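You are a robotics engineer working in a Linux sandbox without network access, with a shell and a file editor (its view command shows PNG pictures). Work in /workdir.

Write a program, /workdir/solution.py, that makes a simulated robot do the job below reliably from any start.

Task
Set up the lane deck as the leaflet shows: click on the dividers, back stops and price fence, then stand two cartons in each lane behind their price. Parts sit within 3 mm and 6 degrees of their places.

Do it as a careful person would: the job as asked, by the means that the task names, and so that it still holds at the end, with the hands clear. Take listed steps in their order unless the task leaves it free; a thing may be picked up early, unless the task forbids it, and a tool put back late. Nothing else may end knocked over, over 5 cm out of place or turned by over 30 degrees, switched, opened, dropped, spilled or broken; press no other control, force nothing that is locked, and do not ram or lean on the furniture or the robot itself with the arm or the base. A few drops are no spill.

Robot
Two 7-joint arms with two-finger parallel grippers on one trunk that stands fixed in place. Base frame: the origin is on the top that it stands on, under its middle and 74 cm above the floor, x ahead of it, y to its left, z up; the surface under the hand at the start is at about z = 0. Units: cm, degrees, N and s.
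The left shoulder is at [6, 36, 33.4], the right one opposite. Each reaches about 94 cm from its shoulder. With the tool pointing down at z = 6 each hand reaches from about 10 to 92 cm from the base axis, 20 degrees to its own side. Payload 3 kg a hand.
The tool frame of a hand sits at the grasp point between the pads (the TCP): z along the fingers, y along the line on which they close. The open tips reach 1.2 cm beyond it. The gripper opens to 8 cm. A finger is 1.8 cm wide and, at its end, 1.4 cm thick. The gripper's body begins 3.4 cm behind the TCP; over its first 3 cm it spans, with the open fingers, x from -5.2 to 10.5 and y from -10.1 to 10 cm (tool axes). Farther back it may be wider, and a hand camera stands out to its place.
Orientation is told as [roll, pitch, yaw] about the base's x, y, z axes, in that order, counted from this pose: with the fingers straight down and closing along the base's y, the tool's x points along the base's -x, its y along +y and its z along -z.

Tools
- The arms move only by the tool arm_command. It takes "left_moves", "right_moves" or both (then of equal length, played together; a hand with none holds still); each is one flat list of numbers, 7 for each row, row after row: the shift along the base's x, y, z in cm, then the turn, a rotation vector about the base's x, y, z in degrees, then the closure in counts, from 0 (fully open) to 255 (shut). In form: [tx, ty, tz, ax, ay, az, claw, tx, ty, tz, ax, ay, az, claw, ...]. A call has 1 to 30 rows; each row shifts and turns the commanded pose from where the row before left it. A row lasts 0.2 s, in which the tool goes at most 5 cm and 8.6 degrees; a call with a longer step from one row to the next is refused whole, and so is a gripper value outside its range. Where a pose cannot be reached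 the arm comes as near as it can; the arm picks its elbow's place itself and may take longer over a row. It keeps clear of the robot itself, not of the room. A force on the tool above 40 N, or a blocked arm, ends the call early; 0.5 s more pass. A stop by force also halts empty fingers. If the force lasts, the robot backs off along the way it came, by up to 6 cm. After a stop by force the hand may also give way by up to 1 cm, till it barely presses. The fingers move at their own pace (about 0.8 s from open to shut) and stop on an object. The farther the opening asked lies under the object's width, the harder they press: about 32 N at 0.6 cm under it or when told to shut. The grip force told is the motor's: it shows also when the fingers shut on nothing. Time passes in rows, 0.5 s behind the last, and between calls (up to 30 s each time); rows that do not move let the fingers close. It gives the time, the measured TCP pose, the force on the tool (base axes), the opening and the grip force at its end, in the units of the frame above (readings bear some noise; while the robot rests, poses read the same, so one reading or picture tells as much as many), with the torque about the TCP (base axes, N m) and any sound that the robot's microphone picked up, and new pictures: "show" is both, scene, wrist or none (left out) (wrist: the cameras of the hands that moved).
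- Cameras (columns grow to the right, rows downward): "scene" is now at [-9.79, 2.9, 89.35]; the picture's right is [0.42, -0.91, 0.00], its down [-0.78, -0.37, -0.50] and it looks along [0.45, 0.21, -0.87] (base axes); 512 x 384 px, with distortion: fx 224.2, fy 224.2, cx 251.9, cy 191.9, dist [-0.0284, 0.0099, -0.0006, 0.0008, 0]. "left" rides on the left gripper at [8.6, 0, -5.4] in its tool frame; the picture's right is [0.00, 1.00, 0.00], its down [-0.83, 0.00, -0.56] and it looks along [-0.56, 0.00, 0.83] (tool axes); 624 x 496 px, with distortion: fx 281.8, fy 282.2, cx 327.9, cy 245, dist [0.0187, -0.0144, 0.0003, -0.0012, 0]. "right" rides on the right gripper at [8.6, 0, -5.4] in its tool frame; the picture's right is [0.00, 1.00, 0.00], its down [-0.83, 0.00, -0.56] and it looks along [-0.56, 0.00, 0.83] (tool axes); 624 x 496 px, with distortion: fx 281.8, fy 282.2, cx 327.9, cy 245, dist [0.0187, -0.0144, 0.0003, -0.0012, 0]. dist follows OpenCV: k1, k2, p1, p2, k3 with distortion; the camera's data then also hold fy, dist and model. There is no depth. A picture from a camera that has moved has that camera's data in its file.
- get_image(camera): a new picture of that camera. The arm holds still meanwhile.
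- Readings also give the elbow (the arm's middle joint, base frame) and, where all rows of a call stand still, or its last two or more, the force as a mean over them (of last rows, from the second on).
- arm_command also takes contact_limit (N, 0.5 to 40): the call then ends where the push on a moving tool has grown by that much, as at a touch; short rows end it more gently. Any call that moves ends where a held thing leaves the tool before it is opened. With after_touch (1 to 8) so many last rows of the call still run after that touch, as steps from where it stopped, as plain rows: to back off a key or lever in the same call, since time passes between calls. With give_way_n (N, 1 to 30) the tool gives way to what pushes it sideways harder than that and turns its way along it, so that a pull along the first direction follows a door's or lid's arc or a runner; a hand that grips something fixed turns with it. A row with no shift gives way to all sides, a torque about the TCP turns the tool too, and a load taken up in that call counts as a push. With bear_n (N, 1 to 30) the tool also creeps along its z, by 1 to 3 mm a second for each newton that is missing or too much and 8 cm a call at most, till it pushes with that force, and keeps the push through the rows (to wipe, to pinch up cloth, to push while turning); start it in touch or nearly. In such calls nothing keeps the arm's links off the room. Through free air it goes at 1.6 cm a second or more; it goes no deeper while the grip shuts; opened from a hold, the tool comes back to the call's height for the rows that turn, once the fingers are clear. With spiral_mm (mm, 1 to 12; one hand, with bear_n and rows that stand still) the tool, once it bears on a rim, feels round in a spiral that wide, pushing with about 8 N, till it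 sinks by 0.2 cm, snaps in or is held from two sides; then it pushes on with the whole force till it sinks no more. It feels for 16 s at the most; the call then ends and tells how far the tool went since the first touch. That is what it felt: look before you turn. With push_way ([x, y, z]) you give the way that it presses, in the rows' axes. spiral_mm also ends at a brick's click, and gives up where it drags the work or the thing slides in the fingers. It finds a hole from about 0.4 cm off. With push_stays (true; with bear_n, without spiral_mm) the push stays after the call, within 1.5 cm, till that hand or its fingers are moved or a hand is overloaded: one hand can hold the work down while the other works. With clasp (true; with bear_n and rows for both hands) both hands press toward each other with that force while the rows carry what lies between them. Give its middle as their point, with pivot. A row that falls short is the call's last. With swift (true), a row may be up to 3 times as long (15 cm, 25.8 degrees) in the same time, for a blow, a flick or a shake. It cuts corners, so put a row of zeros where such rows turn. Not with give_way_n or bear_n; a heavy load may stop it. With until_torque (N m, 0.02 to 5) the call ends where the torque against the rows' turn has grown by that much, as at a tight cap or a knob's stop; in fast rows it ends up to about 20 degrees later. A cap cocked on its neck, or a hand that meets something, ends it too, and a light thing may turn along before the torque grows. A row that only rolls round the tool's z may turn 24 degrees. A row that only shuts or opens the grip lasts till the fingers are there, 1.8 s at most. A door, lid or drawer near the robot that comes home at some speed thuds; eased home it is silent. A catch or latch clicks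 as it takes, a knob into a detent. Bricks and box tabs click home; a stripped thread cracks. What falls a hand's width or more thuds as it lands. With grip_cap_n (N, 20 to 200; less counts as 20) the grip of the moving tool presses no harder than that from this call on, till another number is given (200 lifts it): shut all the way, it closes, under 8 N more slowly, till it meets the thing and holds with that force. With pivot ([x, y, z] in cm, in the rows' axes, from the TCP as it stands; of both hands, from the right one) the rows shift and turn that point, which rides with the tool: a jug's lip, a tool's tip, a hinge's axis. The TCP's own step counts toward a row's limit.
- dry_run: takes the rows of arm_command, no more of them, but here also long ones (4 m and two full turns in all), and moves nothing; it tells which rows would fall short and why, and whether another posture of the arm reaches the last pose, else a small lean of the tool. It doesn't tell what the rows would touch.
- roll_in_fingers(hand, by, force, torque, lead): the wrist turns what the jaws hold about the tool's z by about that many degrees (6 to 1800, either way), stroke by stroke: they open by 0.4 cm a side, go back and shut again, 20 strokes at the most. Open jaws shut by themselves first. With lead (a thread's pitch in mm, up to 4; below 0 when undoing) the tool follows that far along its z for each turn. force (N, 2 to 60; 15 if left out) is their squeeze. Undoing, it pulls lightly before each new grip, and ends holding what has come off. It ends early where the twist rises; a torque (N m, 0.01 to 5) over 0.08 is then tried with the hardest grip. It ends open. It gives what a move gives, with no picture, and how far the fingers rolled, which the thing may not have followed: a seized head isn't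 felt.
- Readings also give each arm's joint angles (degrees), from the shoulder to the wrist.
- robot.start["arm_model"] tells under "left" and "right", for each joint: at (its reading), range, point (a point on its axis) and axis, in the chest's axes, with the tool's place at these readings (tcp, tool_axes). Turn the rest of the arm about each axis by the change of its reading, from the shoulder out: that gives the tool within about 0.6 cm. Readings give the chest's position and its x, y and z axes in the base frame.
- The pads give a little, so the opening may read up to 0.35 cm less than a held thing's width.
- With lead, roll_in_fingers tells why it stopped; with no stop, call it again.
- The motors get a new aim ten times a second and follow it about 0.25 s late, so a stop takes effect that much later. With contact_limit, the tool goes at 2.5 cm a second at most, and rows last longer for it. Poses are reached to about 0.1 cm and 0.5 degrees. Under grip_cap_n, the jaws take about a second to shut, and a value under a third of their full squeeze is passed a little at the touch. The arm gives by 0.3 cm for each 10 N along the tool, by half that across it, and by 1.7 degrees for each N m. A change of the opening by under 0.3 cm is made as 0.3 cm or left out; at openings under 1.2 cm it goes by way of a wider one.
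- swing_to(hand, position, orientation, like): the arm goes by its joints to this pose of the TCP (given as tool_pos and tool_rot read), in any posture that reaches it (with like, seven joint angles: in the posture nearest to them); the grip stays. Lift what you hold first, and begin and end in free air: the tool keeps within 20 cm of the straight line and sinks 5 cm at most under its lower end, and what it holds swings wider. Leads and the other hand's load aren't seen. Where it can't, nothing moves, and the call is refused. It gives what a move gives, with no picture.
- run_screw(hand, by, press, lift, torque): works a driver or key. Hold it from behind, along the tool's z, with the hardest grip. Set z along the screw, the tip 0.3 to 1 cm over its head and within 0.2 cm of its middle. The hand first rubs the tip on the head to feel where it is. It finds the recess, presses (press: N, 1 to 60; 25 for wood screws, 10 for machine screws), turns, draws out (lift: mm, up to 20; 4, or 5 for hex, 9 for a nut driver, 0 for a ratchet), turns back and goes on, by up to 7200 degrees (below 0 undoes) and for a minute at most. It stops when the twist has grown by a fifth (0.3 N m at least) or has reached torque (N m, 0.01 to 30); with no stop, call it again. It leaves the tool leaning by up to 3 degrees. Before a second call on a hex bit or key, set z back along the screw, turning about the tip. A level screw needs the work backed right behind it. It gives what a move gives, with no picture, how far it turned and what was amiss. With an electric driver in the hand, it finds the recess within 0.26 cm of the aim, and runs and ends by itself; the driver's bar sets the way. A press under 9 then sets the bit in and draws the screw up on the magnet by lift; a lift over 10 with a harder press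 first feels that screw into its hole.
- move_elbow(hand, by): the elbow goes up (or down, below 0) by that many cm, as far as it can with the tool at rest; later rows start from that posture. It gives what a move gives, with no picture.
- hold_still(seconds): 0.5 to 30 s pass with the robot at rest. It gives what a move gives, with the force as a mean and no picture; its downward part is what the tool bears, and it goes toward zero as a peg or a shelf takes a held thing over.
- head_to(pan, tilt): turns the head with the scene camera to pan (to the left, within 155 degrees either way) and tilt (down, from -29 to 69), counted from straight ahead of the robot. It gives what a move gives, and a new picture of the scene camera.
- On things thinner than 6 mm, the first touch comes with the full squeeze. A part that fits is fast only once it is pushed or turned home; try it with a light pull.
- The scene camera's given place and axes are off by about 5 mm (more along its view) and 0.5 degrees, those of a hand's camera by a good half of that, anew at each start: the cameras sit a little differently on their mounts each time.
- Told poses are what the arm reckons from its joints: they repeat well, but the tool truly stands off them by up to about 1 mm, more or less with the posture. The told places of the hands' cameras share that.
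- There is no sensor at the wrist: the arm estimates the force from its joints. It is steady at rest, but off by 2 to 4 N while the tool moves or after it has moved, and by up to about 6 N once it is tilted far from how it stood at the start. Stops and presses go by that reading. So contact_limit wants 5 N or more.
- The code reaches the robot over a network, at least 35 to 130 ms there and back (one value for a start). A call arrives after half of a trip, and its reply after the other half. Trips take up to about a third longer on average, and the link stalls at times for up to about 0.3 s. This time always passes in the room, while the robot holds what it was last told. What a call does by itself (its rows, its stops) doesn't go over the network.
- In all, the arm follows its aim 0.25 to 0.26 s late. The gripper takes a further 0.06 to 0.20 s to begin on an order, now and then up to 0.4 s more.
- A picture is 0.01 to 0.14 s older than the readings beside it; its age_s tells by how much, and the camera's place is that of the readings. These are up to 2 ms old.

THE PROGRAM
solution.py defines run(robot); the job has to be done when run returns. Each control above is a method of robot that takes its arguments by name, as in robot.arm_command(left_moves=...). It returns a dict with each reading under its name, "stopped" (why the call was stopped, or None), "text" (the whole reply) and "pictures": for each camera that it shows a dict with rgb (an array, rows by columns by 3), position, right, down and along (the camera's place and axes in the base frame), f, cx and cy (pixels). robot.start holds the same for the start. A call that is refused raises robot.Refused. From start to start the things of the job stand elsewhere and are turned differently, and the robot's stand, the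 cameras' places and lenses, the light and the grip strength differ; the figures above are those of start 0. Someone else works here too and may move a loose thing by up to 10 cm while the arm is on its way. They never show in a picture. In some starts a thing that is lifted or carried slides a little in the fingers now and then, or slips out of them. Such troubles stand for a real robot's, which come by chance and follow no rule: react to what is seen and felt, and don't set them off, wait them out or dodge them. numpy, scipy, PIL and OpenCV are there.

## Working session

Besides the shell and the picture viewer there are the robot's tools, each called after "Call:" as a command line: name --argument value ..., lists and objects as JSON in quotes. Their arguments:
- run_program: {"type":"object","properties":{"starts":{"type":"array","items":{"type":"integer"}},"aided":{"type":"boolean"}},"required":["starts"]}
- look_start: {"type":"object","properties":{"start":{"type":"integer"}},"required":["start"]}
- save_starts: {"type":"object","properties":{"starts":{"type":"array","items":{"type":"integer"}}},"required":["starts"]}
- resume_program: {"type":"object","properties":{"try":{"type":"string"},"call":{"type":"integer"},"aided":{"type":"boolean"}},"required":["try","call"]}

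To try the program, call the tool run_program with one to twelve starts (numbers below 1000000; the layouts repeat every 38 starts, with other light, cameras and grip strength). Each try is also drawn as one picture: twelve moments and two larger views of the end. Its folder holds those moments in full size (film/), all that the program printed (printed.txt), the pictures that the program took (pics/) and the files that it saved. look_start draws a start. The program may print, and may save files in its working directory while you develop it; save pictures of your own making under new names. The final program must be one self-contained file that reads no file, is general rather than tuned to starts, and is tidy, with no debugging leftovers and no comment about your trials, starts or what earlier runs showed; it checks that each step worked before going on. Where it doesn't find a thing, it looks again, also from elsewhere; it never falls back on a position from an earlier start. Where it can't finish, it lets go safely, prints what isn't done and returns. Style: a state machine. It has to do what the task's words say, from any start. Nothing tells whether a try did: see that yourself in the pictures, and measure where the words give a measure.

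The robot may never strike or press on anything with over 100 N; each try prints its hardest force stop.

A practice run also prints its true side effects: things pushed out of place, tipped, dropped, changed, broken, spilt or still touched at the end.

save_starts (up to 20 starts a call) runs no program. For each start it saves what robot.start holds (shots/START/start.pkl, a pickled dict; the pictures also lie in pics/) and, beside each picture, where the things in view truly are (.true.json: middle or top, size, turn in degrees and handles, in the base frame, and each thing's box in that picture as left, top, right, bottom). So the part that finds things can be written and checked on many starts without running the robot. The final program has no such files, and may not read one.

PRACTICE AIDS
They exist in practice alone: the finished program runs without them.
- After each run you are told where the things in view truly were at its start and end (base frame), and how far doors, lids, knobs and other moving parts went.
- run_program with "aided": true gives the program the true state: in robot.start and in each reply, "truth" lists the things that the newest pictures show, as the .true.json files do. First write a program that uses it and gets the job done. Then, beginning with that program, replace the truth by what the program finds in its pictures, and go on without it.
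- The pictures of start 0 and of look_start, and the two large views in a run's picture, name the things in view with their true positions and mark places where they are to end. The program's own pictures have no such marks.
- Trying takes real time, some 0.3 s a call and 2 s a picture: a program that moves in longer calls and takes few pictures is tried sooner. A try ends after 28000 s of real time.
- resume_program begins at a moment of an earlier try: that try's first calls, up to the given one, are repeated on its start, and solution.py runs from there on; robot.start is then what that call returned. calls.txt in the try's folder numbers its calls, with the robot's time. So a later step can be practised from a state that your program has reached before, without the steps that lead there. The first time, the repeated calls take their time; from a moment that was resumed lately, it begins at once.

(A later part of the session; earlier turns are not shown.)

View /workdir/runs/022_start0/film.png

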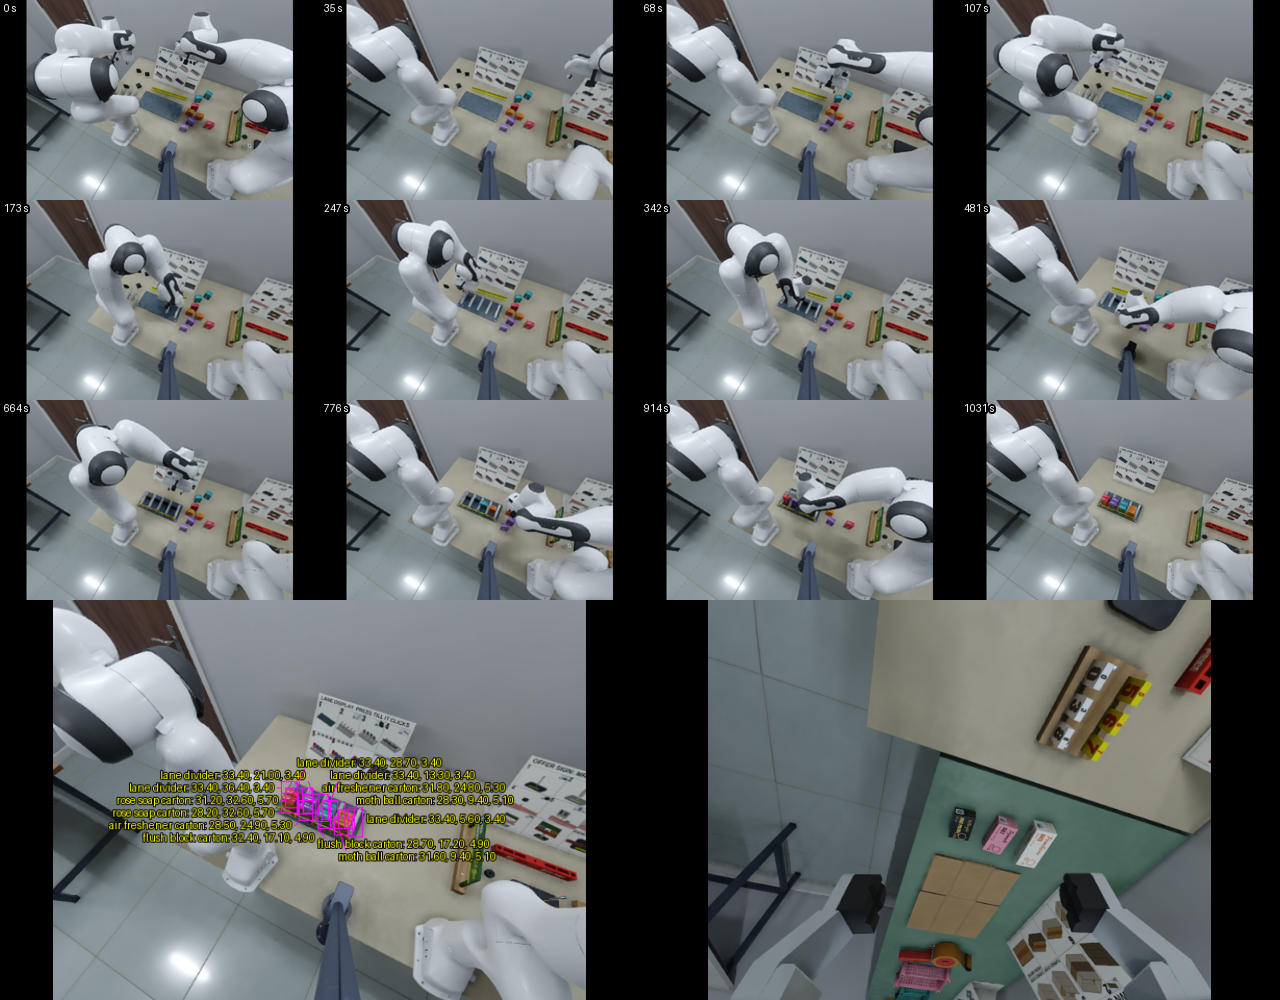

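```bash
cd /workdir && cp -r src bak/src_07 && cat dev/ev.sh && cat dev/hooks.py && sh dev/ev.sh 022_start0 170 | head -150
```

```text
# key events of a run folder
grep -n -E "PRINT|STOPPED|REFUSED|FAR|Traceback|Error" runs/$1/notes.txt | sed -E 's/ q \[[^]]*\]//' | cut -c1-${2:-210}


# ======== development hooks (never part of the final file)
import pickle as _pk, builtins as _b, time as _t, traceback as _tb
np.set_printoptions(suppress=True, linewidth=250, precision=2)
_notes = open('notes.txt', 'w'); _msgs = []; _pics = []; _states = []
def note(*a): _b.print(*a, file=_notes, flush=True)
def print(*a): note('PRINT', *a); _msgs.append(' '.join(map(str, a)))
class _Spy:
    def __init__(s, r): s._r = r; s.start = r.start; s.Refused = r.Refused; s.n = 0; s.job = None
    def __getattr__(s, name):
        f = getattr(s._r, name)
        def call(**kw):
            s.n += 1
            try: r = f(**kw)
            except s.Refused as e: note('  #%d %s REFUSED %s' % (s.n, name, e)); raise
            if name == 'dry_run':
                if 'every row is in reach' not in r['text']: note('  #%d dry_run %s' % (s.n, r['text'][:400].replace('\n', ' ')))
            elif name in ('get_image', 'head_to'):
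                h = kw.get('camera', 'scene'); j = s.job; a = j.arms[h == 'right']; p = dict(r['pictures'][h])
                p['rgb'] = cv2.imencode('.png', p['rgb'])[1]
                _pics.append(dict(n=s.n, name=s.state if h != 'scene' else 'scene', arm=h, pic=p, tool=a.tool, opening=a.opening, truth=r.get('truth'), mount=a.mount, table=a.table,
                                  deck=j.room and j.room.deck, things=j.room and [(t.kind.name, t.frame.copy(), t.place and t.place.name) for t in j.room.others()],
                                  move=j.move and (j.room.things.index(j.move.thing) if j.move.thing in j.room.things else -1, j.move.hold, j.move.goal, j.move.arm.name)))
                note('  #%d picture %d %s' % (s.n, len(_pics) - 1, h))
            else:
                h = kw.get('hand') or ('left' if 'left_moves' in kw else 'right')
                note('  #%d %s %s rows=%d t=%.1f' % (s.n, name[:5], h, len(kw.get(h + '_moves', [])) // 7, r['time']), r[h + '_tool_pos'], r[h + '_tool_rot'], 'F', r[h + '_ft_force'], 'w', r[h + '_gripper_width'],
                     'e', r[h + '_elbow'][2], 'q', np.round(r[h + '_joint angles']).astype(int).tolist(), *(['HEARD', r['heard']] if r.get('heard') else []), *(['STOPPED', r['stopped']] if r['stopped'] else []))
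                if 'spiral_mm' in kw or r['stopped'] or 'out of reach' in r['text']: note('    TEXT', ' | '.join(l for l in r['text'].split('\n') if not l.startswith(('left_', 'right_', 'chest', 'head', 'time'))))
            m = s.job.move
            if m and r.get('truth') and s.state in ('carry', 'aim', 'click', 'stand', 'release', 'approach', 'grip') and name != 'dry_run':
                tool = m.arm.tool
                fr = m.thing.frame if s.state in ('approach', 'grip', 'release') else tool @ inverse(m.hold); mid = moved(fr, m.thing.kind.shape.middle)
                c = [o for o in r['truth'] if m.thing.kind.name in o['name']]
                if c and name == 'get_image':
                    o = min(c, key=lambda o: np.linalg.norm(o['centre'] - mid)); d = (o['centre'] - mid) @ tool[:3, :3]
                    note('    TRUTH', s.state, m.thing.kind.name, 'off(tool)', d, 'tilt', o['tilt'], 'yaw', o['yaw'], 'mine %.1f' % wrap(np.degrees(np.arctan2(fr[1, 0], fr[0, 0])) - 90), 'FAR' if np.linalg.norm(d) > .3 or o['tilt'] > 1 else '')
            return r
        return call
def _wrap(name):
    f = getattr(Job, name)
    def g(self):
        self.robot.state = name; t = _t.process_time(); m = self.move; before = m and m.hold
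        if name in ('choose', 'reroute'): _states.append(dict(name=name, n=self.robot.n, deck=self.room.deck, clutter=self.room.clutter, readings={k: v for k, v in self.readings.items() if k not in ('pictures', 'truth')}, things=[(t.kind.name, t.frame.copy(), t.place and t.place.name) for t in self.room.others()]))
        note('STATE', name, len(_states) - 1 if name in ('choose', 'reroute') else ''); out = f(self); m = self.move
        if name in ('choose', 'reroute') and out in (self.approach, self.carry): note('  PLAN', type(m).__name__, m.arm.name, m.thing.kind.name, m.thing.middle, '->', m.place and m.place.name, m.goal[:3, 3], 'grip', m.grip.tool[:3, 3], m.grip.width, 'z', m.grip.tool[:3, 2], 'cost %.1f' % m.cost, 'cpu %.1f' % (_t.process_time() - t))
        if name == 'aim' and m.target is not None: note('  AIM', m.thing.kind.name, 'slide', step_between(inverse(before), inverse(m.hold)), 'deck', step_between(m.goal @ m.hold, m.target))
        return out
    setattr(Job, name, g)
for _n in ('clear_view locate_deck calibrate_cameras take_stock search_near search_table inspect choose approach push grip dropped carry aim click stand release take_over reroute put_down recover').split():
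    if hasattr(Job, _n): _wrap(_n)
_agreement = agreement
def agreement(thing, views, others):
    r = _agreement(thing, views, others); import sys
    who = sys._getframe(1).f_code.co_name
    if who in ('approach', 'aim', 'update'): note('   agree', who, thing.kind.name, thing.middle, '%.2f %.2f' % r, 'at place' if thing.place else '')
    return r
def run(robot):
    spy = _Spy(robot); job = Job(spy); spy.job = job; spy.state = ''
    try: job.run()
    except Exception: note(_tb.format_exc()); _msgs.append('CRASH ' + _tb.format_exc()[-120:])
    finally:
        _pk.dump(_pics, open('log.pkl', 'wb')); _pk.dump(_states, open('states.pkl', 'wb'))
        _b.print(' | '.join(_msgs)[-400:], 'cpu %.0f' % _t.process_time())
136:    TRUTH aim divider off(tool) [-0.87  0.06  1.34] tilt 1 yaw -90.0 mine -89.5 FAR
141:  #119 arm_c left rows=3 t=206.0 [33.28, 20.95, 6.11] [0.7, 28.6, 0.5] F [-2.4, -0.2, -1.3] w 0.2 e 62.9 HEARD snap STOPPED stopped in row 3 (left hand): it sank and 
284:    TRUTH approach back stop off(tool) [  8.27 -12.92  -0.68] tilt 90 yaw 141.0 mine -62.7 FAR
295:    TRUTH aim back stop off(tool) [-13.14  -4.82   6.99] tilt 90 yaw 141.0 mine -89.6 FAR
309:    TRUTH approach back stop off(tool) [0.29 0.08 0.08] tilt 0 yaw -89.0 mine -89.8 FAR
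320:    TRUTH aim back stop off(tool) [-8.    0.86  0.25] tilt 0 yaw -89.0 mine -89.5 FAR
335:    TRUTH approach back stop off(tool) [-0.18 -0.14 -0.  ] tilt 90 yaw 141.0 mine -70.0 FAR
348:    TRUTH aim back stop off(tool) [0.24 0.17 0.04] tilt 27 yaw 0.0 mine 0.1 FAR
372:  #252 arm_c right rows=5 t=420.1 [45.63, -19.8, 5.44] [0.1, 0.1, -179.9] F [0.6, -0.3, 0.9] w 0.32 e 60.31 STOPPED stopped in row 5 (right hand): the force on the to
399:PRINT back stop: its way is barred
411:  #271 arm_c right rows=5 t=457.5 [18.28, 8.91, 5.03] [-0.5, -0.1, 89.9] F [1.3, 0.4, 3.1] w 0.36 e 58.71 STOPPED stopped in row 5 (right hand): the force on the tool
604:  #395 arm_c left rows=5 t=682.2 [32.36, 17.07, 7.71] [-0.2, 15.6, 0.4] F [-1.9, -1.3, -2.2] w 5.47 e 64.41 STOPPED stopped in row 5 (left hand): the force on the too
634:  #409 arm_c left rows=5 t=704.5 [31.46, 9.42, 8.87] [0.0, -0.3, -89.3] F [-0.3, -0.1, -0.8] w 2.96 e 64.5 STOPPED stopped in row 5 (left hand): the force on the tool
656:  #423 arm_c right rows=19 t=735.1 [21.56, -3.45, 15.58] [-0.1, -15.0, -174.0] F [1.7, 1.2, -1.1] w 1.8 e 65.69 STOPPED stopped in row 5 (right hand): the held thing 
661:PRINT air freshener carton: it slipped from the fingers
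793:  #499 arm_c right rows=24 t=873.7 [58.01, -13.26, 14.0] [0.8, 0.2, -14.1] F [1.2, -0.6, -1.0] w 0.0 e 60.2 STOPPED stopped in row 5 (right hand): the held thing left
798:PRINT flush block carton: it slipped from the fingers
874:  #543 arm_c right rows=4 t=941.6 [28.11, 9.43, 8.59] [-0.2, 0.2, 0.3] F [0.8, 0.5, 2.0] w 5.47 e 60.0 STOPPED stopped in row 4 (right hand): the force on the tool ch
962:PRINT the lane deck is set up
```

```bash
cd /workdir && sed -n 325,440p runs/022_start0/notes.txt | sed -E 's/ q \[[^]]*\]//' | cut -c1-230
```

```text
  #218 arm_c left rows=5 t=343.9 [33.93, 24.78, 6.37] [0.0, 15.0, -89.2] F [-4.3, 2.5, 15.5] w 0.36 e 64.5 HEARD snap
  #219 arm_c left rows=1 t=344.7 [33.93, 24.79, 6.37] [0.0, 15.0, -89.3] F [-0.4, -2.3, -1.9] w 0.36 e 64.5
STATE release 
  #220 arm_c left rows=1 t=345.7 [33.89, 24.88, 6.38] [0.0, 15.0, -89.3] F [-1.4, 0.6, -2.5] w 1.46 e 64.51
  #221 arm_c left rows=4 t=347.1 [33.88, 24.88, 11.38] [0.0, 14.9, -89.3] F [-0.4, -0.8, -3.4] w 1.46 e 65.62
STATE choose 10
  PLAN Handover left back stop [43.28 48.35  1.3 ] -> None [44.01  1.07 11.41] grip [1.  0.  0.4] 4.2 z [-1.  0. -0.] cost 9.6 cpu 5.1
STATE approach 
  #224 arm_c left rows=21 t=357.4 [41.86, 46.45, 7.44] [-0.2, 0.2, 51.4] F [-0.5, -0.9, -1.3] w 5.46 e 63.31
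  #225 picture 42 left
    TRUTH approach back stop off(tool) [-0.18 -0.14 -0.  ] tilt 90 yaw 141.0 mine -70.0 FAR
   agree approach back stop [43.46 48.32  1.3 ] 0.97 0.77 
  #226 arm_c left rows=3 t=359.1 [41.93, 46.48, 5.27] [-0.1, 0.1, 51.4] F [-1.1, -0.8, 0.3] w 5.46 e 62.0
  #227 arm_c left rows=6 t=360.9 [41.89, 46.48, 2.27] [-0.1, 0.1, 51.4] F [-1.0, 0.0, -0.7] w 5.46 e 59.9
STATE grip 
  #228 arm_c left rows=1 t=362.6 [41.87, 46.47, 2.22] [-0.1, 0.1, 51.4] F [-0.7, 0.4, -0.8] w 4.15 e 59.9
STATE carry 
  #229 arm_c left rows=30 t=370.3 [43.3, 16.71, 34.19] [0.1, -45.3, -42.8] F [-4.5, -0.3, -2.6] w 4.15 e 60.6
  #230 arm_c left rows=19 t=374.8 [44.1, 1.69, 12.15] [-0.3, -67.5, -89.8] F [-4.1, -0.5, -0.9] w 4.13 e 32.93
  #231 move_ left rows=0 t=377.9 [44.11, 1.72, 12.13] [-0.3, -67.6, -89.7] F [-3.1, -1.5, -2.6] w 4.13 e 42.0
    TEXT left hand out of reach, approached as far as the arm can: row 1
STATE aim 
  #232 picture 43 left
    TRUTH aim back stop off(tool) [0.24 0.17 0.04] tilt 27 yaw 0.0 mine 0.1 FAR
  AIM back stop slide [ 0.15  0.06 -0.14  0.01  4.07 -0.01] deck [0. 0. 0. 0. 0. 0.]
STATE take_over 
  #235 arm_c right rows=30 t=387.3 [44.09, -4.46, 20.22] [26.1, -0.1, 0.0] F [0.7, 1.3, 0.4] w 1.96 e 65.11
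  #236 picture 44 right
  #237 arm_c right rows=3 t=390.7 [44.11, -3.61, 18.31] [26.5, 0.1, 0.0] F [0.4, 1.8, 0.5] w 1.96 e 64.5
  #238 arm_c right rows=6 t=392.6 [44.1, -2.28, 15.63] [26.5, 0.1, 0.0] F [-0.9, 0.8, 1.0] w 1.96 e 63.1
  #239 arm_c right rows=1 t=393.6 [44.09, -2.28, 15.64] [26.5, 0.1, 0.1] F [-1.4, 1.5, 0.2] w 0.32 e 63.11
  #240 arm_c left rows=1 t=394.6 [44.12, 1.71, 12.09] [-0.4, -67.6, -89.7] F [-4.4, -1.1, -1.2] w 4.93 e 41.91
  #241 arm_c left rows=4 t=396.0 [44.12, 6.28, 14.06] [-0.4, -67.6, -89.7] F [-4.1, -1.6, -2.4] w 4.93 e 47.78
  #243 arm_c left rows=25 t=401.8 [47.97, 28.04, 43.43] [0.0, -0.3, 0.2] F [-2.5, 0.2, -2.9] w 8.01 e 65.51
  #245 arm_c left rows=20 t=406.8 [11.94, 90.03, 39.36] [0.1, -0.2, 70.0] F [-1.0, 0.0, -1.5] w 8.01 e 65.41
  #246 swing left rows=0 t=408.9 [11.99, 90.01, 39.36] [0.1, -0.3, 70.0] F [-1.5, 0.6, -1.9] w 8.01 e 65.41
STATE reroute 11
  PLAN Move right back stop [44.11 -0.07 13.75] -> None [ 45.43 -21.01   0.  ] grip [-1.17  0.01  5.47] 0.4 z [-0.  0. -1.] cost 3.2 cpu 0.4
STATE carry 
  #248 arm_c right rows=29 t=416.0 [45.31, -19.86, 7.25] [0.1, 0.1, -179.9] F [0.7, 0.1, 0.8] w 0.32 e 61.49
STATE aim 
  #249 picture 45 right
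    TRUTH aim back stop off(tool) [-0.1  -0.04 -0.12] tilt 0 yaw -180.0 mine -179.8 
  AIM back stop slide [-0.21 -0.01 -0.01  0.02 -0.02  0.04] deck [0. 0. 0. 0. 0. 0.]
STATE stand 
  #250 arm_c right rows=1 t=417.1 [45.66, -19.85, 7.29] [0.1, 0.1, -179.9] F [0.1, 0.9, -0.5] w 0.32 e 61.4
  #251 arm_c right rows=2 t=418.2 [45.67, -19.88, 6.74] [0.1, 0.1, -179.9] F [-0.6, 1.2, 0.1] w 0.32 e 61.09
  #252 arm_c right rows=5 t=420.1 [45.63, -19.8, 5.44] [0.1, 0.1, -179.9] F [0.6, -0.3, 0.9] w 0.32 e 60.31 STOPPED stopped in row 5 (right hand): the force on the tool changed by as much as was asked; the commanded pose now lies 
    TEXT right joints allow a turn about the tool's z of: [320.0, -100.0] | stopped in row 5 (right hand): the force on the tool changed by as much as was asked; the commanded pose now lies on the row's line, as far along as the t
STATE release 
  #253 arm_c right rows=1 t=421.1 [45.64, -19.8, 5.43] [0.1, 0.1, -179.9] F [0.5, -0.4, 0.9] w 1.43 e 60.31
  #254 arm_c right rows=4 t=422.7 [45.72, -19.81, 10.42] [0.1, 0.1, -180.0] F [1.1, 0.5, 0.0] w 1.43 e 63.22
STATE choose 12
  PLAN Move right back stop [ 45.43 -21.01   2.8 ] -> back stop 1 [34.14 32.5   1.4 ] grip [-1.1  0.   5. ] 0.4 z [ 0.  0. -1.] cost 7.1 cpu 1.7
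STATE approach 
  #257 arm_c right rows=30 t=431.8 [45.49, -19.78, 26.97] [-0.4, 0.1, 22.6] F [-1.3, 0.7, 0.5] w 2.02 e 55.19
  #258 arm_c right rows=12 t=434.8 [45.37, -19.95, 9.98] [-0.4, 0.0, 0.4] F [0.5, -0.8, 1.5] w 2.02 e 50.61
  #259 move_ right rows=0 t=436.9 [45.4, -19.97, 9.95] [-0.5, 0.0, 0.5] F [1.2, 1.4, 1.0] w 2.02 e 63.18
  #260 picture 46 right
    TRUTH approach back stop off(tool) [-0.07  0.11 -0.  ] tilt 0 yaw -180.0 mine -179.8 
   agree approach rose soap carton [ 31.18 -19.93   4.25] 0.00 0.00 
   agree approach rose soap carton [40.97 -5.57  4.25] 0.83 0.24 
   agree approach flush block carton [ 58.09 -13.31   3.5 ] 0.98 0.18 
   agree approach flush block carton [50.82 -6.16  3.5 ] 0.85 0.90 
   agree approach moth ball carton [ 35.15 -11.48   3.7 ] 0.63 0.30 
   agree approach back stop [ 45.37 -20.97   2.8 ] 0.91 0.85 
  #261 arm_c right rows=2 t=438.5 [45.38, -19.85, 8.02] [-0.4, 0.0, 0.5] F [-0.1, 2.3, 1.9] w 2.02 e 62.1
  #262 arm_c right rows=6 t=440.3 [45.42, -19.88, 5.02] [-0.4, 0.0, 0.4] F [-0.8, 1.6, 0.4] w 2.02 e 60.19
STATE grip 
  #263 arm_c right rows=1 t=441.4 [45.42, -19.88, 5.03] [-0.4, 0.0, 0.4] F [-0.9, 1.7, 0.6] w 0.36 e 60.19
STATE carry 
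  #264 arm_c right rows=30 t=447.4 [34.43, 26.86, 15.0] [-0.7, -0.1, 80.3] F [1.5, 0.7, -0.4] w 0.36 e 52.8
    TEXT right hand out of reach, approached as far as the arm can: row 26 (row 26: the arm would meet the other arm; short by 1.2 cm and 2.0 degrees) | right joints allow a turn about the tool's z of: [0.0, -180.0]
  #265 arm_c right rows=3 t=449.2 [34.42, 26.81, 18.02] [-0.7, 0.0, 80.2] F [-0.1, 3.0, 0.2] w 0.36 e 53.81
PRINT back stop: its way is barred
STATE reroute 13
  PLAN Move right back stop [35.49 26.57 15.8 ] -> None [19.32  8.89  0.  ] grip [-1.09  0.06  5.03] 0.4 z [ 0.01 -0.   -1.  ] cost 3.3 cpu 0.2
STATE carry 
  #267 arm_c right rows=12 t=453.4 [18.18, 9.05, 6.89] [-0.2, 0.5, 90.4] F [1.7, 1.8, 0.0] w 0.36 e 59.99
STATE aim 
  #268 picture 47 right
    TRUTH aim back stop off(tool) [-0.12 -0.04 -0.04] tilt 0 yaw -90.0 mine -89.5 
  AIM back stop slide [-0.04  0.07 -0.01  0.   -0.01  0.03] deck [0. 0. 0. 0. 0. 0.]
STATE stand 
  #269 arm_c right rows=1 t=454.5 [18.37, 8.91, 6.87] [-0.5, -0.2, 89.8] F [0.2, 1.4, -0.5] w 0.36 e 60.01
  #270 arm_c right rows=2 t=455.5 [18.33, 8.93, 6.19] [-0.5, -0.1, 89.9] F [-0.6, 0.5, -0.7] w 0.36 e 59.59
  #271 arm_c right rows=5 t=457.5 [18.28, 8.91, 5.03] [-0.5, -0.1, 89.9] F [1.3, 0.4, 3.1] w 0.36 e 58.71 STOPPED stopped in row 5 (right hand): the force on the tool changed by as much as was asked; the commanded pose now lies on
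    TEXT right joints allow a turn about the tool's z of: [120.0, -180.0] | stopped in row 5 (right hand): the force on the tool changed by as much as was asked; the commanded pose now lies on the row's line, as far along as the t
STATE release 
  #272 arm_c right rows=1 t=458.5 [18.27, 8.91, 5.02] [-0.5, -0.1, 89.9] F [1.3, 0.3, 2.6] w 1.45 e 58.71
  #273 arm_c right rows=4 t=459.9 [18.31, 8.88, 10.02] [-0.5, -0.3, 89.9] F [-0.8, 1.4, -0.1] w 1.45 e 61.59
STATE choose 14
  #275 arm_c right rows=16 t=467.2 [48.09, -27.94, 43.44] [-0.1, -0.2, 0.0] F [0.0, 0.2, 0.4] w 7.99 e 60.71
  #276 move_ right rows=0 t=469.0 [48.03, -27.84, 43.42] [0.0, -0.2, 0.0] F [0.0, 2.1, -0.2] w 7.99 e 65.3
  #277 swing right rows=0 t=474.9 [48.07, -27.77, 43.45] [-0.2, -0.2, -0.1] F [-1.2, 2.0, -0.5] w 7.99 e 65.59
  PLAN Move right back stop [19.32  8.89  2.8 ] -> back stop 1 [34.14 32.5   1.4 ] grip [-1.1  0.   5.8] 4.2 z [-0.26  0.   -0.97] cost 6.9 cpu 3.3
STATE approach 
  #280 arm_c right rows=25 t=480.9 [18.18, 8.97, 10.71] [0.2, -15.3, -179.5] F [0.7, 0.9, 1.4] w 5.49 e 62.4
  #281 picture 48 right
    TRUTH approach back stop off(tool) [ 0.07 -0.11 -0.02] tilt 0 yaw -90.0 mine -89.8 
   agree approach air freshener carton [21.51 -3.46  3.9 ] 0.78 0.43 
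   agree approach back stop [19.37  8.91  2.8 ] 0.95 1.00 
  #282 arm_c right rows=2 t=482.5 [18.37, 8.9, 8.81] [-0.1, -14.9, 179.8] F [-0.1, 0.7, 0.1] w 5.49 e 61.61
  #283 arm_c right rows=7 t=484.5 [18.26, 8.9, 5.81] [-0.1, -14.9, 179.8] F [1.2, 1.2, 1.4] w 5.49 e 60.19
STATE grip 
  #284 arm_c right rows=1 t=486.0 [18.26, 8.9, 5.8] [-0.1, -14.9, 179.8] F [1.3, 1.2, 1.7] w 4.11 e 60.19
STATE carry 
  #285 arm_c right rows=20 t=491.0 [33.09, 32.5, 9.55] [0.2, -14.9, -179.7] F [1.1, 0.8, 0.4] w 4.11 e 44.91
STATE aim 
  #286 picture 49 right
    TRUTH aim back stop off(tool) [-0.01  0.   -0.05] tilt 0 yaw -89.0 mine -89.6 
  AIM back stop slide [-0.06  0.03  0.12  0.02  0.06 -0.08] deck [ 0.02  0.01 -0.1   0.   -0.1   0.24]
STATE click 
  #287 arm_c right rows=3 t=493.2 [33.14, 32.53, 8.22] [0.2, -14.9, -179.7] F [0.8, 1.2, -0.7] w 4.11 e 44.21
  #288 arm_c right rows=4 t=494.6 [33.16, 32.56, 7.43] [0.2, -14.9, -179.7] F [-0.1, 0.9, 1.1] w 4.11 e 43.71
  #289 arm_c right rows=5 t=496.2 [33.15, 32.62, 7.29] [0.3, -14.8, -179.8] F [-0.3, -3.0, 10.9] w 4.11 e 43.61
```

```bash
cd /workdir && cat src/d_arm.py
```

```text
# ---------------------------------------------------------------------------------------- the arms

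TOOL_DOWN = np.diag([-1.0, 1.0, -1.0, 1.0])
CAMERA_ON_TOOL = pose((8.6, 0, -5.4), unit(np.array([[0, 1, 0], [-0.83, 0, -0.56], [-0.56, 0, 0.83]])).T)
FULL_OPENING = 8.0
HAND_BODY = np.array([
    box(-2.1, 2.1, -10.4, 10.4, -10.3, -3.3),       # palm
    box(-5.4, 3.3, -2.0, 2.0, -10.3, -4.2),         # block beside the palm
    box(7.3, 11.5, -2.4, 2.4, -8.5, -4.4),          # camera
    box(2.0, 8.0, -1.2, 1.2, -10.3, -6.0),          # its stalk
    box(-5.5, 5.5, -5.5, 5.5, -29.0, -10.3)])       # flange and wrist


def finger_boxes(opening):
    half = opening / 2
    return np.array([box(-wide, wide, side * (half + inner), side * (half + outer), *span)
                     for side in (1, -1)
                     for wide, inner, outer, span in ((0.9, 0.0, 1.45, (0.0, 1.25)), (1.0, 0.0, 1.85, (-1.0, 0.0)),
                                                      (1.1, 0.1, 2.6, (-3.4, -1.0)))])


def hand_boxes(opening):
    return np.concatenate([finger_boxes(opening), HAND_BODY])


def tool_pose(position, roll_pitch_yaw):
    return pose(position, Rotation.from_euler('xyz', roll_pitch_yaw, degrees=True).as_matrix()) @ TOOL_DOWN


def yaw_and_lean(tools):
    """Splits tool orientations into a turn about the vertical and a lean (rotation vector) before it."""
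    quaternion = Rotation.from_matrix((tools @ TOOL_DOWN)[..., :3, :3]).as_quat()
    yaw = 2 * np.degrees(np.arctan2(quaternion[..., 2], quaternion[..., 3]))
    upright = Rotation.from_rotvec(np.multiply.outer(yaw, (0, 0, 1)), degrees=True)
    return yaw, (upright.inv() * Rotation.from_quat(quaternion)).as_rotvec(degrees=True)


class Chain:
    """The kinematics of one arm."""

    def __init__(self, model, start):
        chest = pose(start['chest position'], np.array(start['chest axes']).T)
        self.zero, self.limits = np.array(model['at']), np.array(model['range'])
        self.points = moved(chest, model['point'])
        self.axes = unit(np.array(model['axis']) @ chest[:3, :3].T)
        self.tool = chest @ pose(model['tcp'], np.array(model['tool_axes']).T)
        self.shoulder = self.points[0]
        self.sense = np.sign(self.axes[0, 2])

    def forward(self, joints):
        """The tool's pose and the joints' points and axes, for rows of joint angles."""
        angles = np.radians(joints - self.zero)[..., None, None]
        turn, place = np.eye(3), np.zeros((len(joints), 3))
        points, axes = [], []
        for index, (point, axis) in enumerate(zip(self.points, self.axes)):
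            cross = np.cross(np.eye(3), axis)
            points.append(place + turn @ point)
            turn = turn @ (np.eye(3) + np.sin(angles[:, index]) * cross + (1 - np.cos(angles[:, index])) * (cross @ cross))
            place = points[-1] - turn @ point
            axes.append(turn @ axis)
        frames = np.tile(np.eye(4), (len(joints), 1, 1))
        frames[:, :3, :3], frames[:, :3, 3] = turn, place
        return frames @ self.tool, np.stack(points, 1), np.stack(axes, 1)

    def bearing(self, tools):
        """The direction from the shoulder to the wrist."""
        wrist = tools[..., :3, 3] - 20 * tools[..., :3, 2] - self.shoulder
        return np.degrees(np.arctan2(wrist[..., 1], wrist[..., 0]))

    def solve(self, tools, seeds=None):
        """Joint angles with the elbow up for these poses, and the strain of each (inf: out of reach)."""
        tools = np.asarray(tools)
        low, high = self.limits[:, 0] + 4, self.limits[:, 1] - 4
        if seeds is None:
            bearing = self.bearing(tools)
            seeds = np.tile([0.0, 15, 0, 120, 0, 45, 0], (len(tools), 1))
            seeds[:, 0] = self.sense * bearing
            seeds[:, 6] = wrap(self.sense * (bearing - yaw_and_lean(tools)[0]), self.limits[6].mean())
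        joints = np.clip(seeds, low, high)
        for iteration in range(36):
            reached, points, axes = self.forward(joints)
            turn = Rotation.from_matrix(tools[:, :3, :3] @ reached[:, :3, :3].transpose(0, 2, 1)).as_rotvec()
            error = np.c_[tools[:, :3, 3] - reached[:, :3, 3], 20 * turn]
            jacobian = np.concatenate([np.cross(axes, reached[:, None, :3, 3] - points), 20 * axes], 2)
            jacobian = np.radians(jacobian.transpose(0, 2, 1))
            pull = 0.5 * (np.clip(joints, low + 6, high - 6) - joints)
            pull[:, 2] -= 0.08 * joints[:, 2]
            pull *= iteration < 30
            rest = error[..., None] - jacobian @ pull[..., None]
            gram = jacobian @ jacobian.transpose(0, 2, 1) + 3e-4 * np.eye(6)
            step = pull + (jacobian.transpose(0, 2, 1) @ np.linalg.solve(gram, rest))[..., 0]
            joints = np.clip(joints + step / np.maximum(1, np.abs(step).max(1, keepdims=True) / 15), low, high)
        margin = np.minimum(joints - low, high - joints)
        margin[:, 3] = np.minimum(2 * margin[:, 3], joints[:, 3] - 35)
        drop = np.maximum(0, self.shoulder[2] + 12 - points[:, 3, 2])
        strain = (np.maximum(0, 1 - margin / 20) ** 2).sum(1) * 3 + (joints[:, 2] / 45) ** 2 + (drop / 8) ** 2
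        return joints, np.where((np.linalg.norm(error, axis=1) < 0.05) & (margin[:, 3] >= 0), strain, np.inf)

    def link_boxes(self, joints):
        """Boxes round the upper arm, the forearm and the wrist."""
        _, points, axes = self.forward(joints)
        wrist_end = points[:, 6] + axes[:, 6] * ((points[:, 5] - points[:, 6]) * axes[:, 6]).sum(1, keepdims=True)
        links = ((points[:, 1], points[:, 3], axes[:, 3], 8.0), (points[:, 3], points[:, 4], axes[:, 3], 8.5),
                 (points[:, 5], wrist_end, axes[:, 5], 6.0))
        boxes = np.tile(np.eye(4), (len(joints), len(links), 1, 1))
        for index, (first, second, across, radius) in enumerate(links):
            along = unit(second - first)
            columns = ((second - first) / 2 + 5.5 * along, radius * across, radius * np.cross(along, across))
            boxes[:, index, :3] = np.stack(columns + ((first + second) / 2,), axis=2)
        return boxes

    def sweep(self, first, second, first_joints, second_joints, pace=3.8):
        """Poses from one to the other, round the shoulder and the way that the wrist can turn."""
        ends = np.array([first, second])
        yaw, lean = yaw_and_lean(ends)
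        yaw = wrap(yaw, self.bearing(ends) - self.sense * np.array([first_joints[6], second_joints[6]]))
        way = np.linspace(*ends[:, :3, 3], 400) - self.shoulder
        radius = np.hypot(way[:, :1], way[:, 1:2])
        way[:, :2] *= np.maximum(1, np.linspace(*np.minimum(radius[[0, -1]], 38), 400) / radius)
        gone = np.r_[0, np.cumsum(np.linalg.norm(np.diff(way, axis=0), axis=1) + 1e-9)]
        turns = np.c_[yaw, lean]
        count = math.ceil(max(gone[-1] / pace, np.linalg.norm(turns[1] - turns[0]) / 7.5, 1))
        places = np.transpose([np.interp(np.linspace(0, gone[-1], count + 1), gone, column) for column in way.T])
        return [shift(*self.shoulder + place) @ spin(z=turn[0]) @ spin(*turn[1:]) @ TOOL_DOWN
                for place, turn in zip(places, np.linspace(*turns, count + 1))][1:]


def raised(frame, height):
    return shift(z=height) @ frame


def line(first, second, pace=3.8):
    """Poses on the straight way from one to the other, one for each row."""
    step = step_between(first, second)
    length, angle = apart(first, second)
    count = math.ceil(max(length / pace, angle / (2 * pace)) - 1e-3)
    return [pose(first[:3, 3] + share * step[:3], (spin(*share * step[3:]) @ first)[:3, :3])
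            for share in np.linspace(0, 1, count + 1)[1:]]


class Arm:
    """One arm with its gripper and its camera."""

    def __init__(self, robot, name, readings):
        self.robot, self.name, self.readings = robot, name, readings
        self.chain = Chain(robot.start['arm_model'][name], robot.start)
        self.side = np.sign(self.chain.shoulder[1])
        self.rest = tool_pose(self.chain.shoulder + (6, 54 * self.side, 6), (0, 0, 70 * self.side))
        self.ready = tool_pose(self.chain.shoulder + (42, -8 * self.side, 10), (0, 0, 0))
        self.aim, self.claw, self.halted, self.last_sound = self.tool, 0, False, None
        self.mount, self.table = np.eye(4), None
        self.partner, self.waiting = None, False

    def read(self, what):
        return np.array(self.readings[f'{self.name}_{what}'], float)

    @property
    def tool(self):
        return tool_pose(self.read('tool_pos'), self.read('tool_rot'))

    @property
    def joints(self):
        return self.read('joint angles')

    @property
    def opening(self):
        return float(self.read('gripper_width'))

    @property
    def parked(self):
        return apart(self.tool, self.rest)[0] < 5

    def boxes(self):
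        return np.concatenate([self.tool @ hand_boxes(self.opening), self.chain.link_boxes(self.joints[None])[0]])

    def hand_as_thing(self):
        return Thing(Kind('hand', Shape(*(moved(part, CUBE) for part in hand_boxes(self.opening))), PALE, [], False, 1), self.tool)

    @property
    def keep_out(self):
        """The room that the other arm takes up: its shoulder or, while it waits in a handover, all of it."""
        shoulder = shift(*self.partner.chain.shoulder[:2]) @ box(-12, 12, -11, 11, 0, 70)
        return [shoulder, *(self.partner.boxes() if self.partner.waiting else ())]

    @property
    def drift(self):
        """How far the joints stand off the posture with the elbow over the hand."""
        joints, strain = self.chain.solve([self.tool])
        return self.joints - joints[0] if np.isfinite(strain[0]) else np.zeros(7)

    def rows(self, path):
        return [value for a, b in zip([self.aim, *path], path) for value in (*step_between(a, b).tolist(), self.claw)]

    def send(self, path, **options):
        """Sends one row for each pose, and notes whether a part is heard to snap on or to pop off."""
        reply = self.robot.arm_command(**{f'{self.name}_moves': self.rows(path)}, **options)
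        self.readings.update(reply)
        fell_short = 'out of reach' in reply['text'] and np.greater(apart(self.tool, path[-1]), (0.3, 2)).any()
        self.halted = bool(reply['stopped']) or fell_short
        self.aim = self.tool if self.halted else path[-1]
        for sound in re.findall(r'\b(snap|pop)', str(reply.get('heard'))):
            self.last_sound = sound

    def follow(self, path, **options):
        """Goes along the poses through free air; false if the arm was halted on the way."""
        for at in range(0, len(path), 30):
            self.send(path[at:at + 30], **options)
            if self.halted:
                return False
            # What the arm stands off its aim is made up for in the next rows; small misses would only make it hunt.
            distance, angle = apart(self.aim, self.tool)
            if distance < 0.5 and angle < 1.0 or at + 30 >= len(path):
                self.aim = pose((self.tool if distance > 0.07 else self.aim)[:3, 3], (self.tool if angle > 0.55 else self.aim)[:3, :3])
        return True

    def go(self, target, pace=3.8, **options):
        return self.follow(line(self.aim, target, pace), **options)

    def can_follow(self, path):
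        corners = np.unique(np.linspace(0, len(path) - 1, 30).round().astype(int))
        try:
            reply = self.robot.dry_run(**{f'{self.name}_moves': self.rows([path[at] for at in corners])})
        except self.robot.Refused:
            return False
        return 'every row is in reach' in reply['text']

    def set_opening(self, opening):
        """Sets the opening that the fingers go to with the next rows."""
        self.claw = int(np.clip(round(255 * (1 - opening / FULL_OPENING)), 0, 255))

    def move_fingers(self, opening):
        self.set_opening(opening)
        self.send([self.aim])

    def press(self):
        """From a light touch, pushes down harder and harder till a snap is heard, giving way to the sides."""
        for depth in (0.8, 0.16, 0.16, 0.16, 0.16):
            aside = 0.012 * self.read('ft_force')[:2] * (depth < 0.8)
            self.send(line(self.aim, shift(*aside, -depth) @ self.aim, 0.16))
            if self.last_sound == 'snap' or self.halted or self.read('ft_force')[2] > 25:
                break
        self.ease()

    def feel_round(self):
        """Bears down in a spiral till the load sinks in."""
        self.send([self.aim] * 3, bear_n=20, spiral_mm=4, push_way=[0, 0, -1])
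        self.aim = self.tool
        self.ease()

    def ease(self):
        """Takes the downward push off the tool."""
        self.send([raised(self.aim, self.tool[2, 3] - self.aim[2, 3])])

    def raise_elbow(self):
        """Brings the elbow back over the hand, with the tool at rest."""
        sag = self.chain.forward(self.joints[None] - self.drift)[1][0, 3, 2] - self.read('elbow')[2]
        if sag > 2:
            self.readings.update(self.robot.move_elbow(hand=self.name, by=sag))

    def untwist(self):
        """Swings the joints to their plain posture; this takes free air all round the hand."""
        if np.abs(self.drift).max() > 15:
            try:
                self.readings.update(self.robot.swing_to(
                    hand=self.name, position=self.read('tool_pos').tolist(), orientation=self.read('tool_rot').tolist(),
                    like=(self.joints - self.drift).tolist()))
                self.aim = self.tool
            except self.robot.Refused:
                print(f'the {self.name} arm keeps its posture')

    def picture(self, deck):
        picture = self.robot.get_image(camera=self.name)['pictures'][self.name]
        view = View(picture, self.mount, self.tool @ hand_boxes(self.opening)[:7])
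        if self.table is not None:
            classify(view, self.table, deck)
        return view
```

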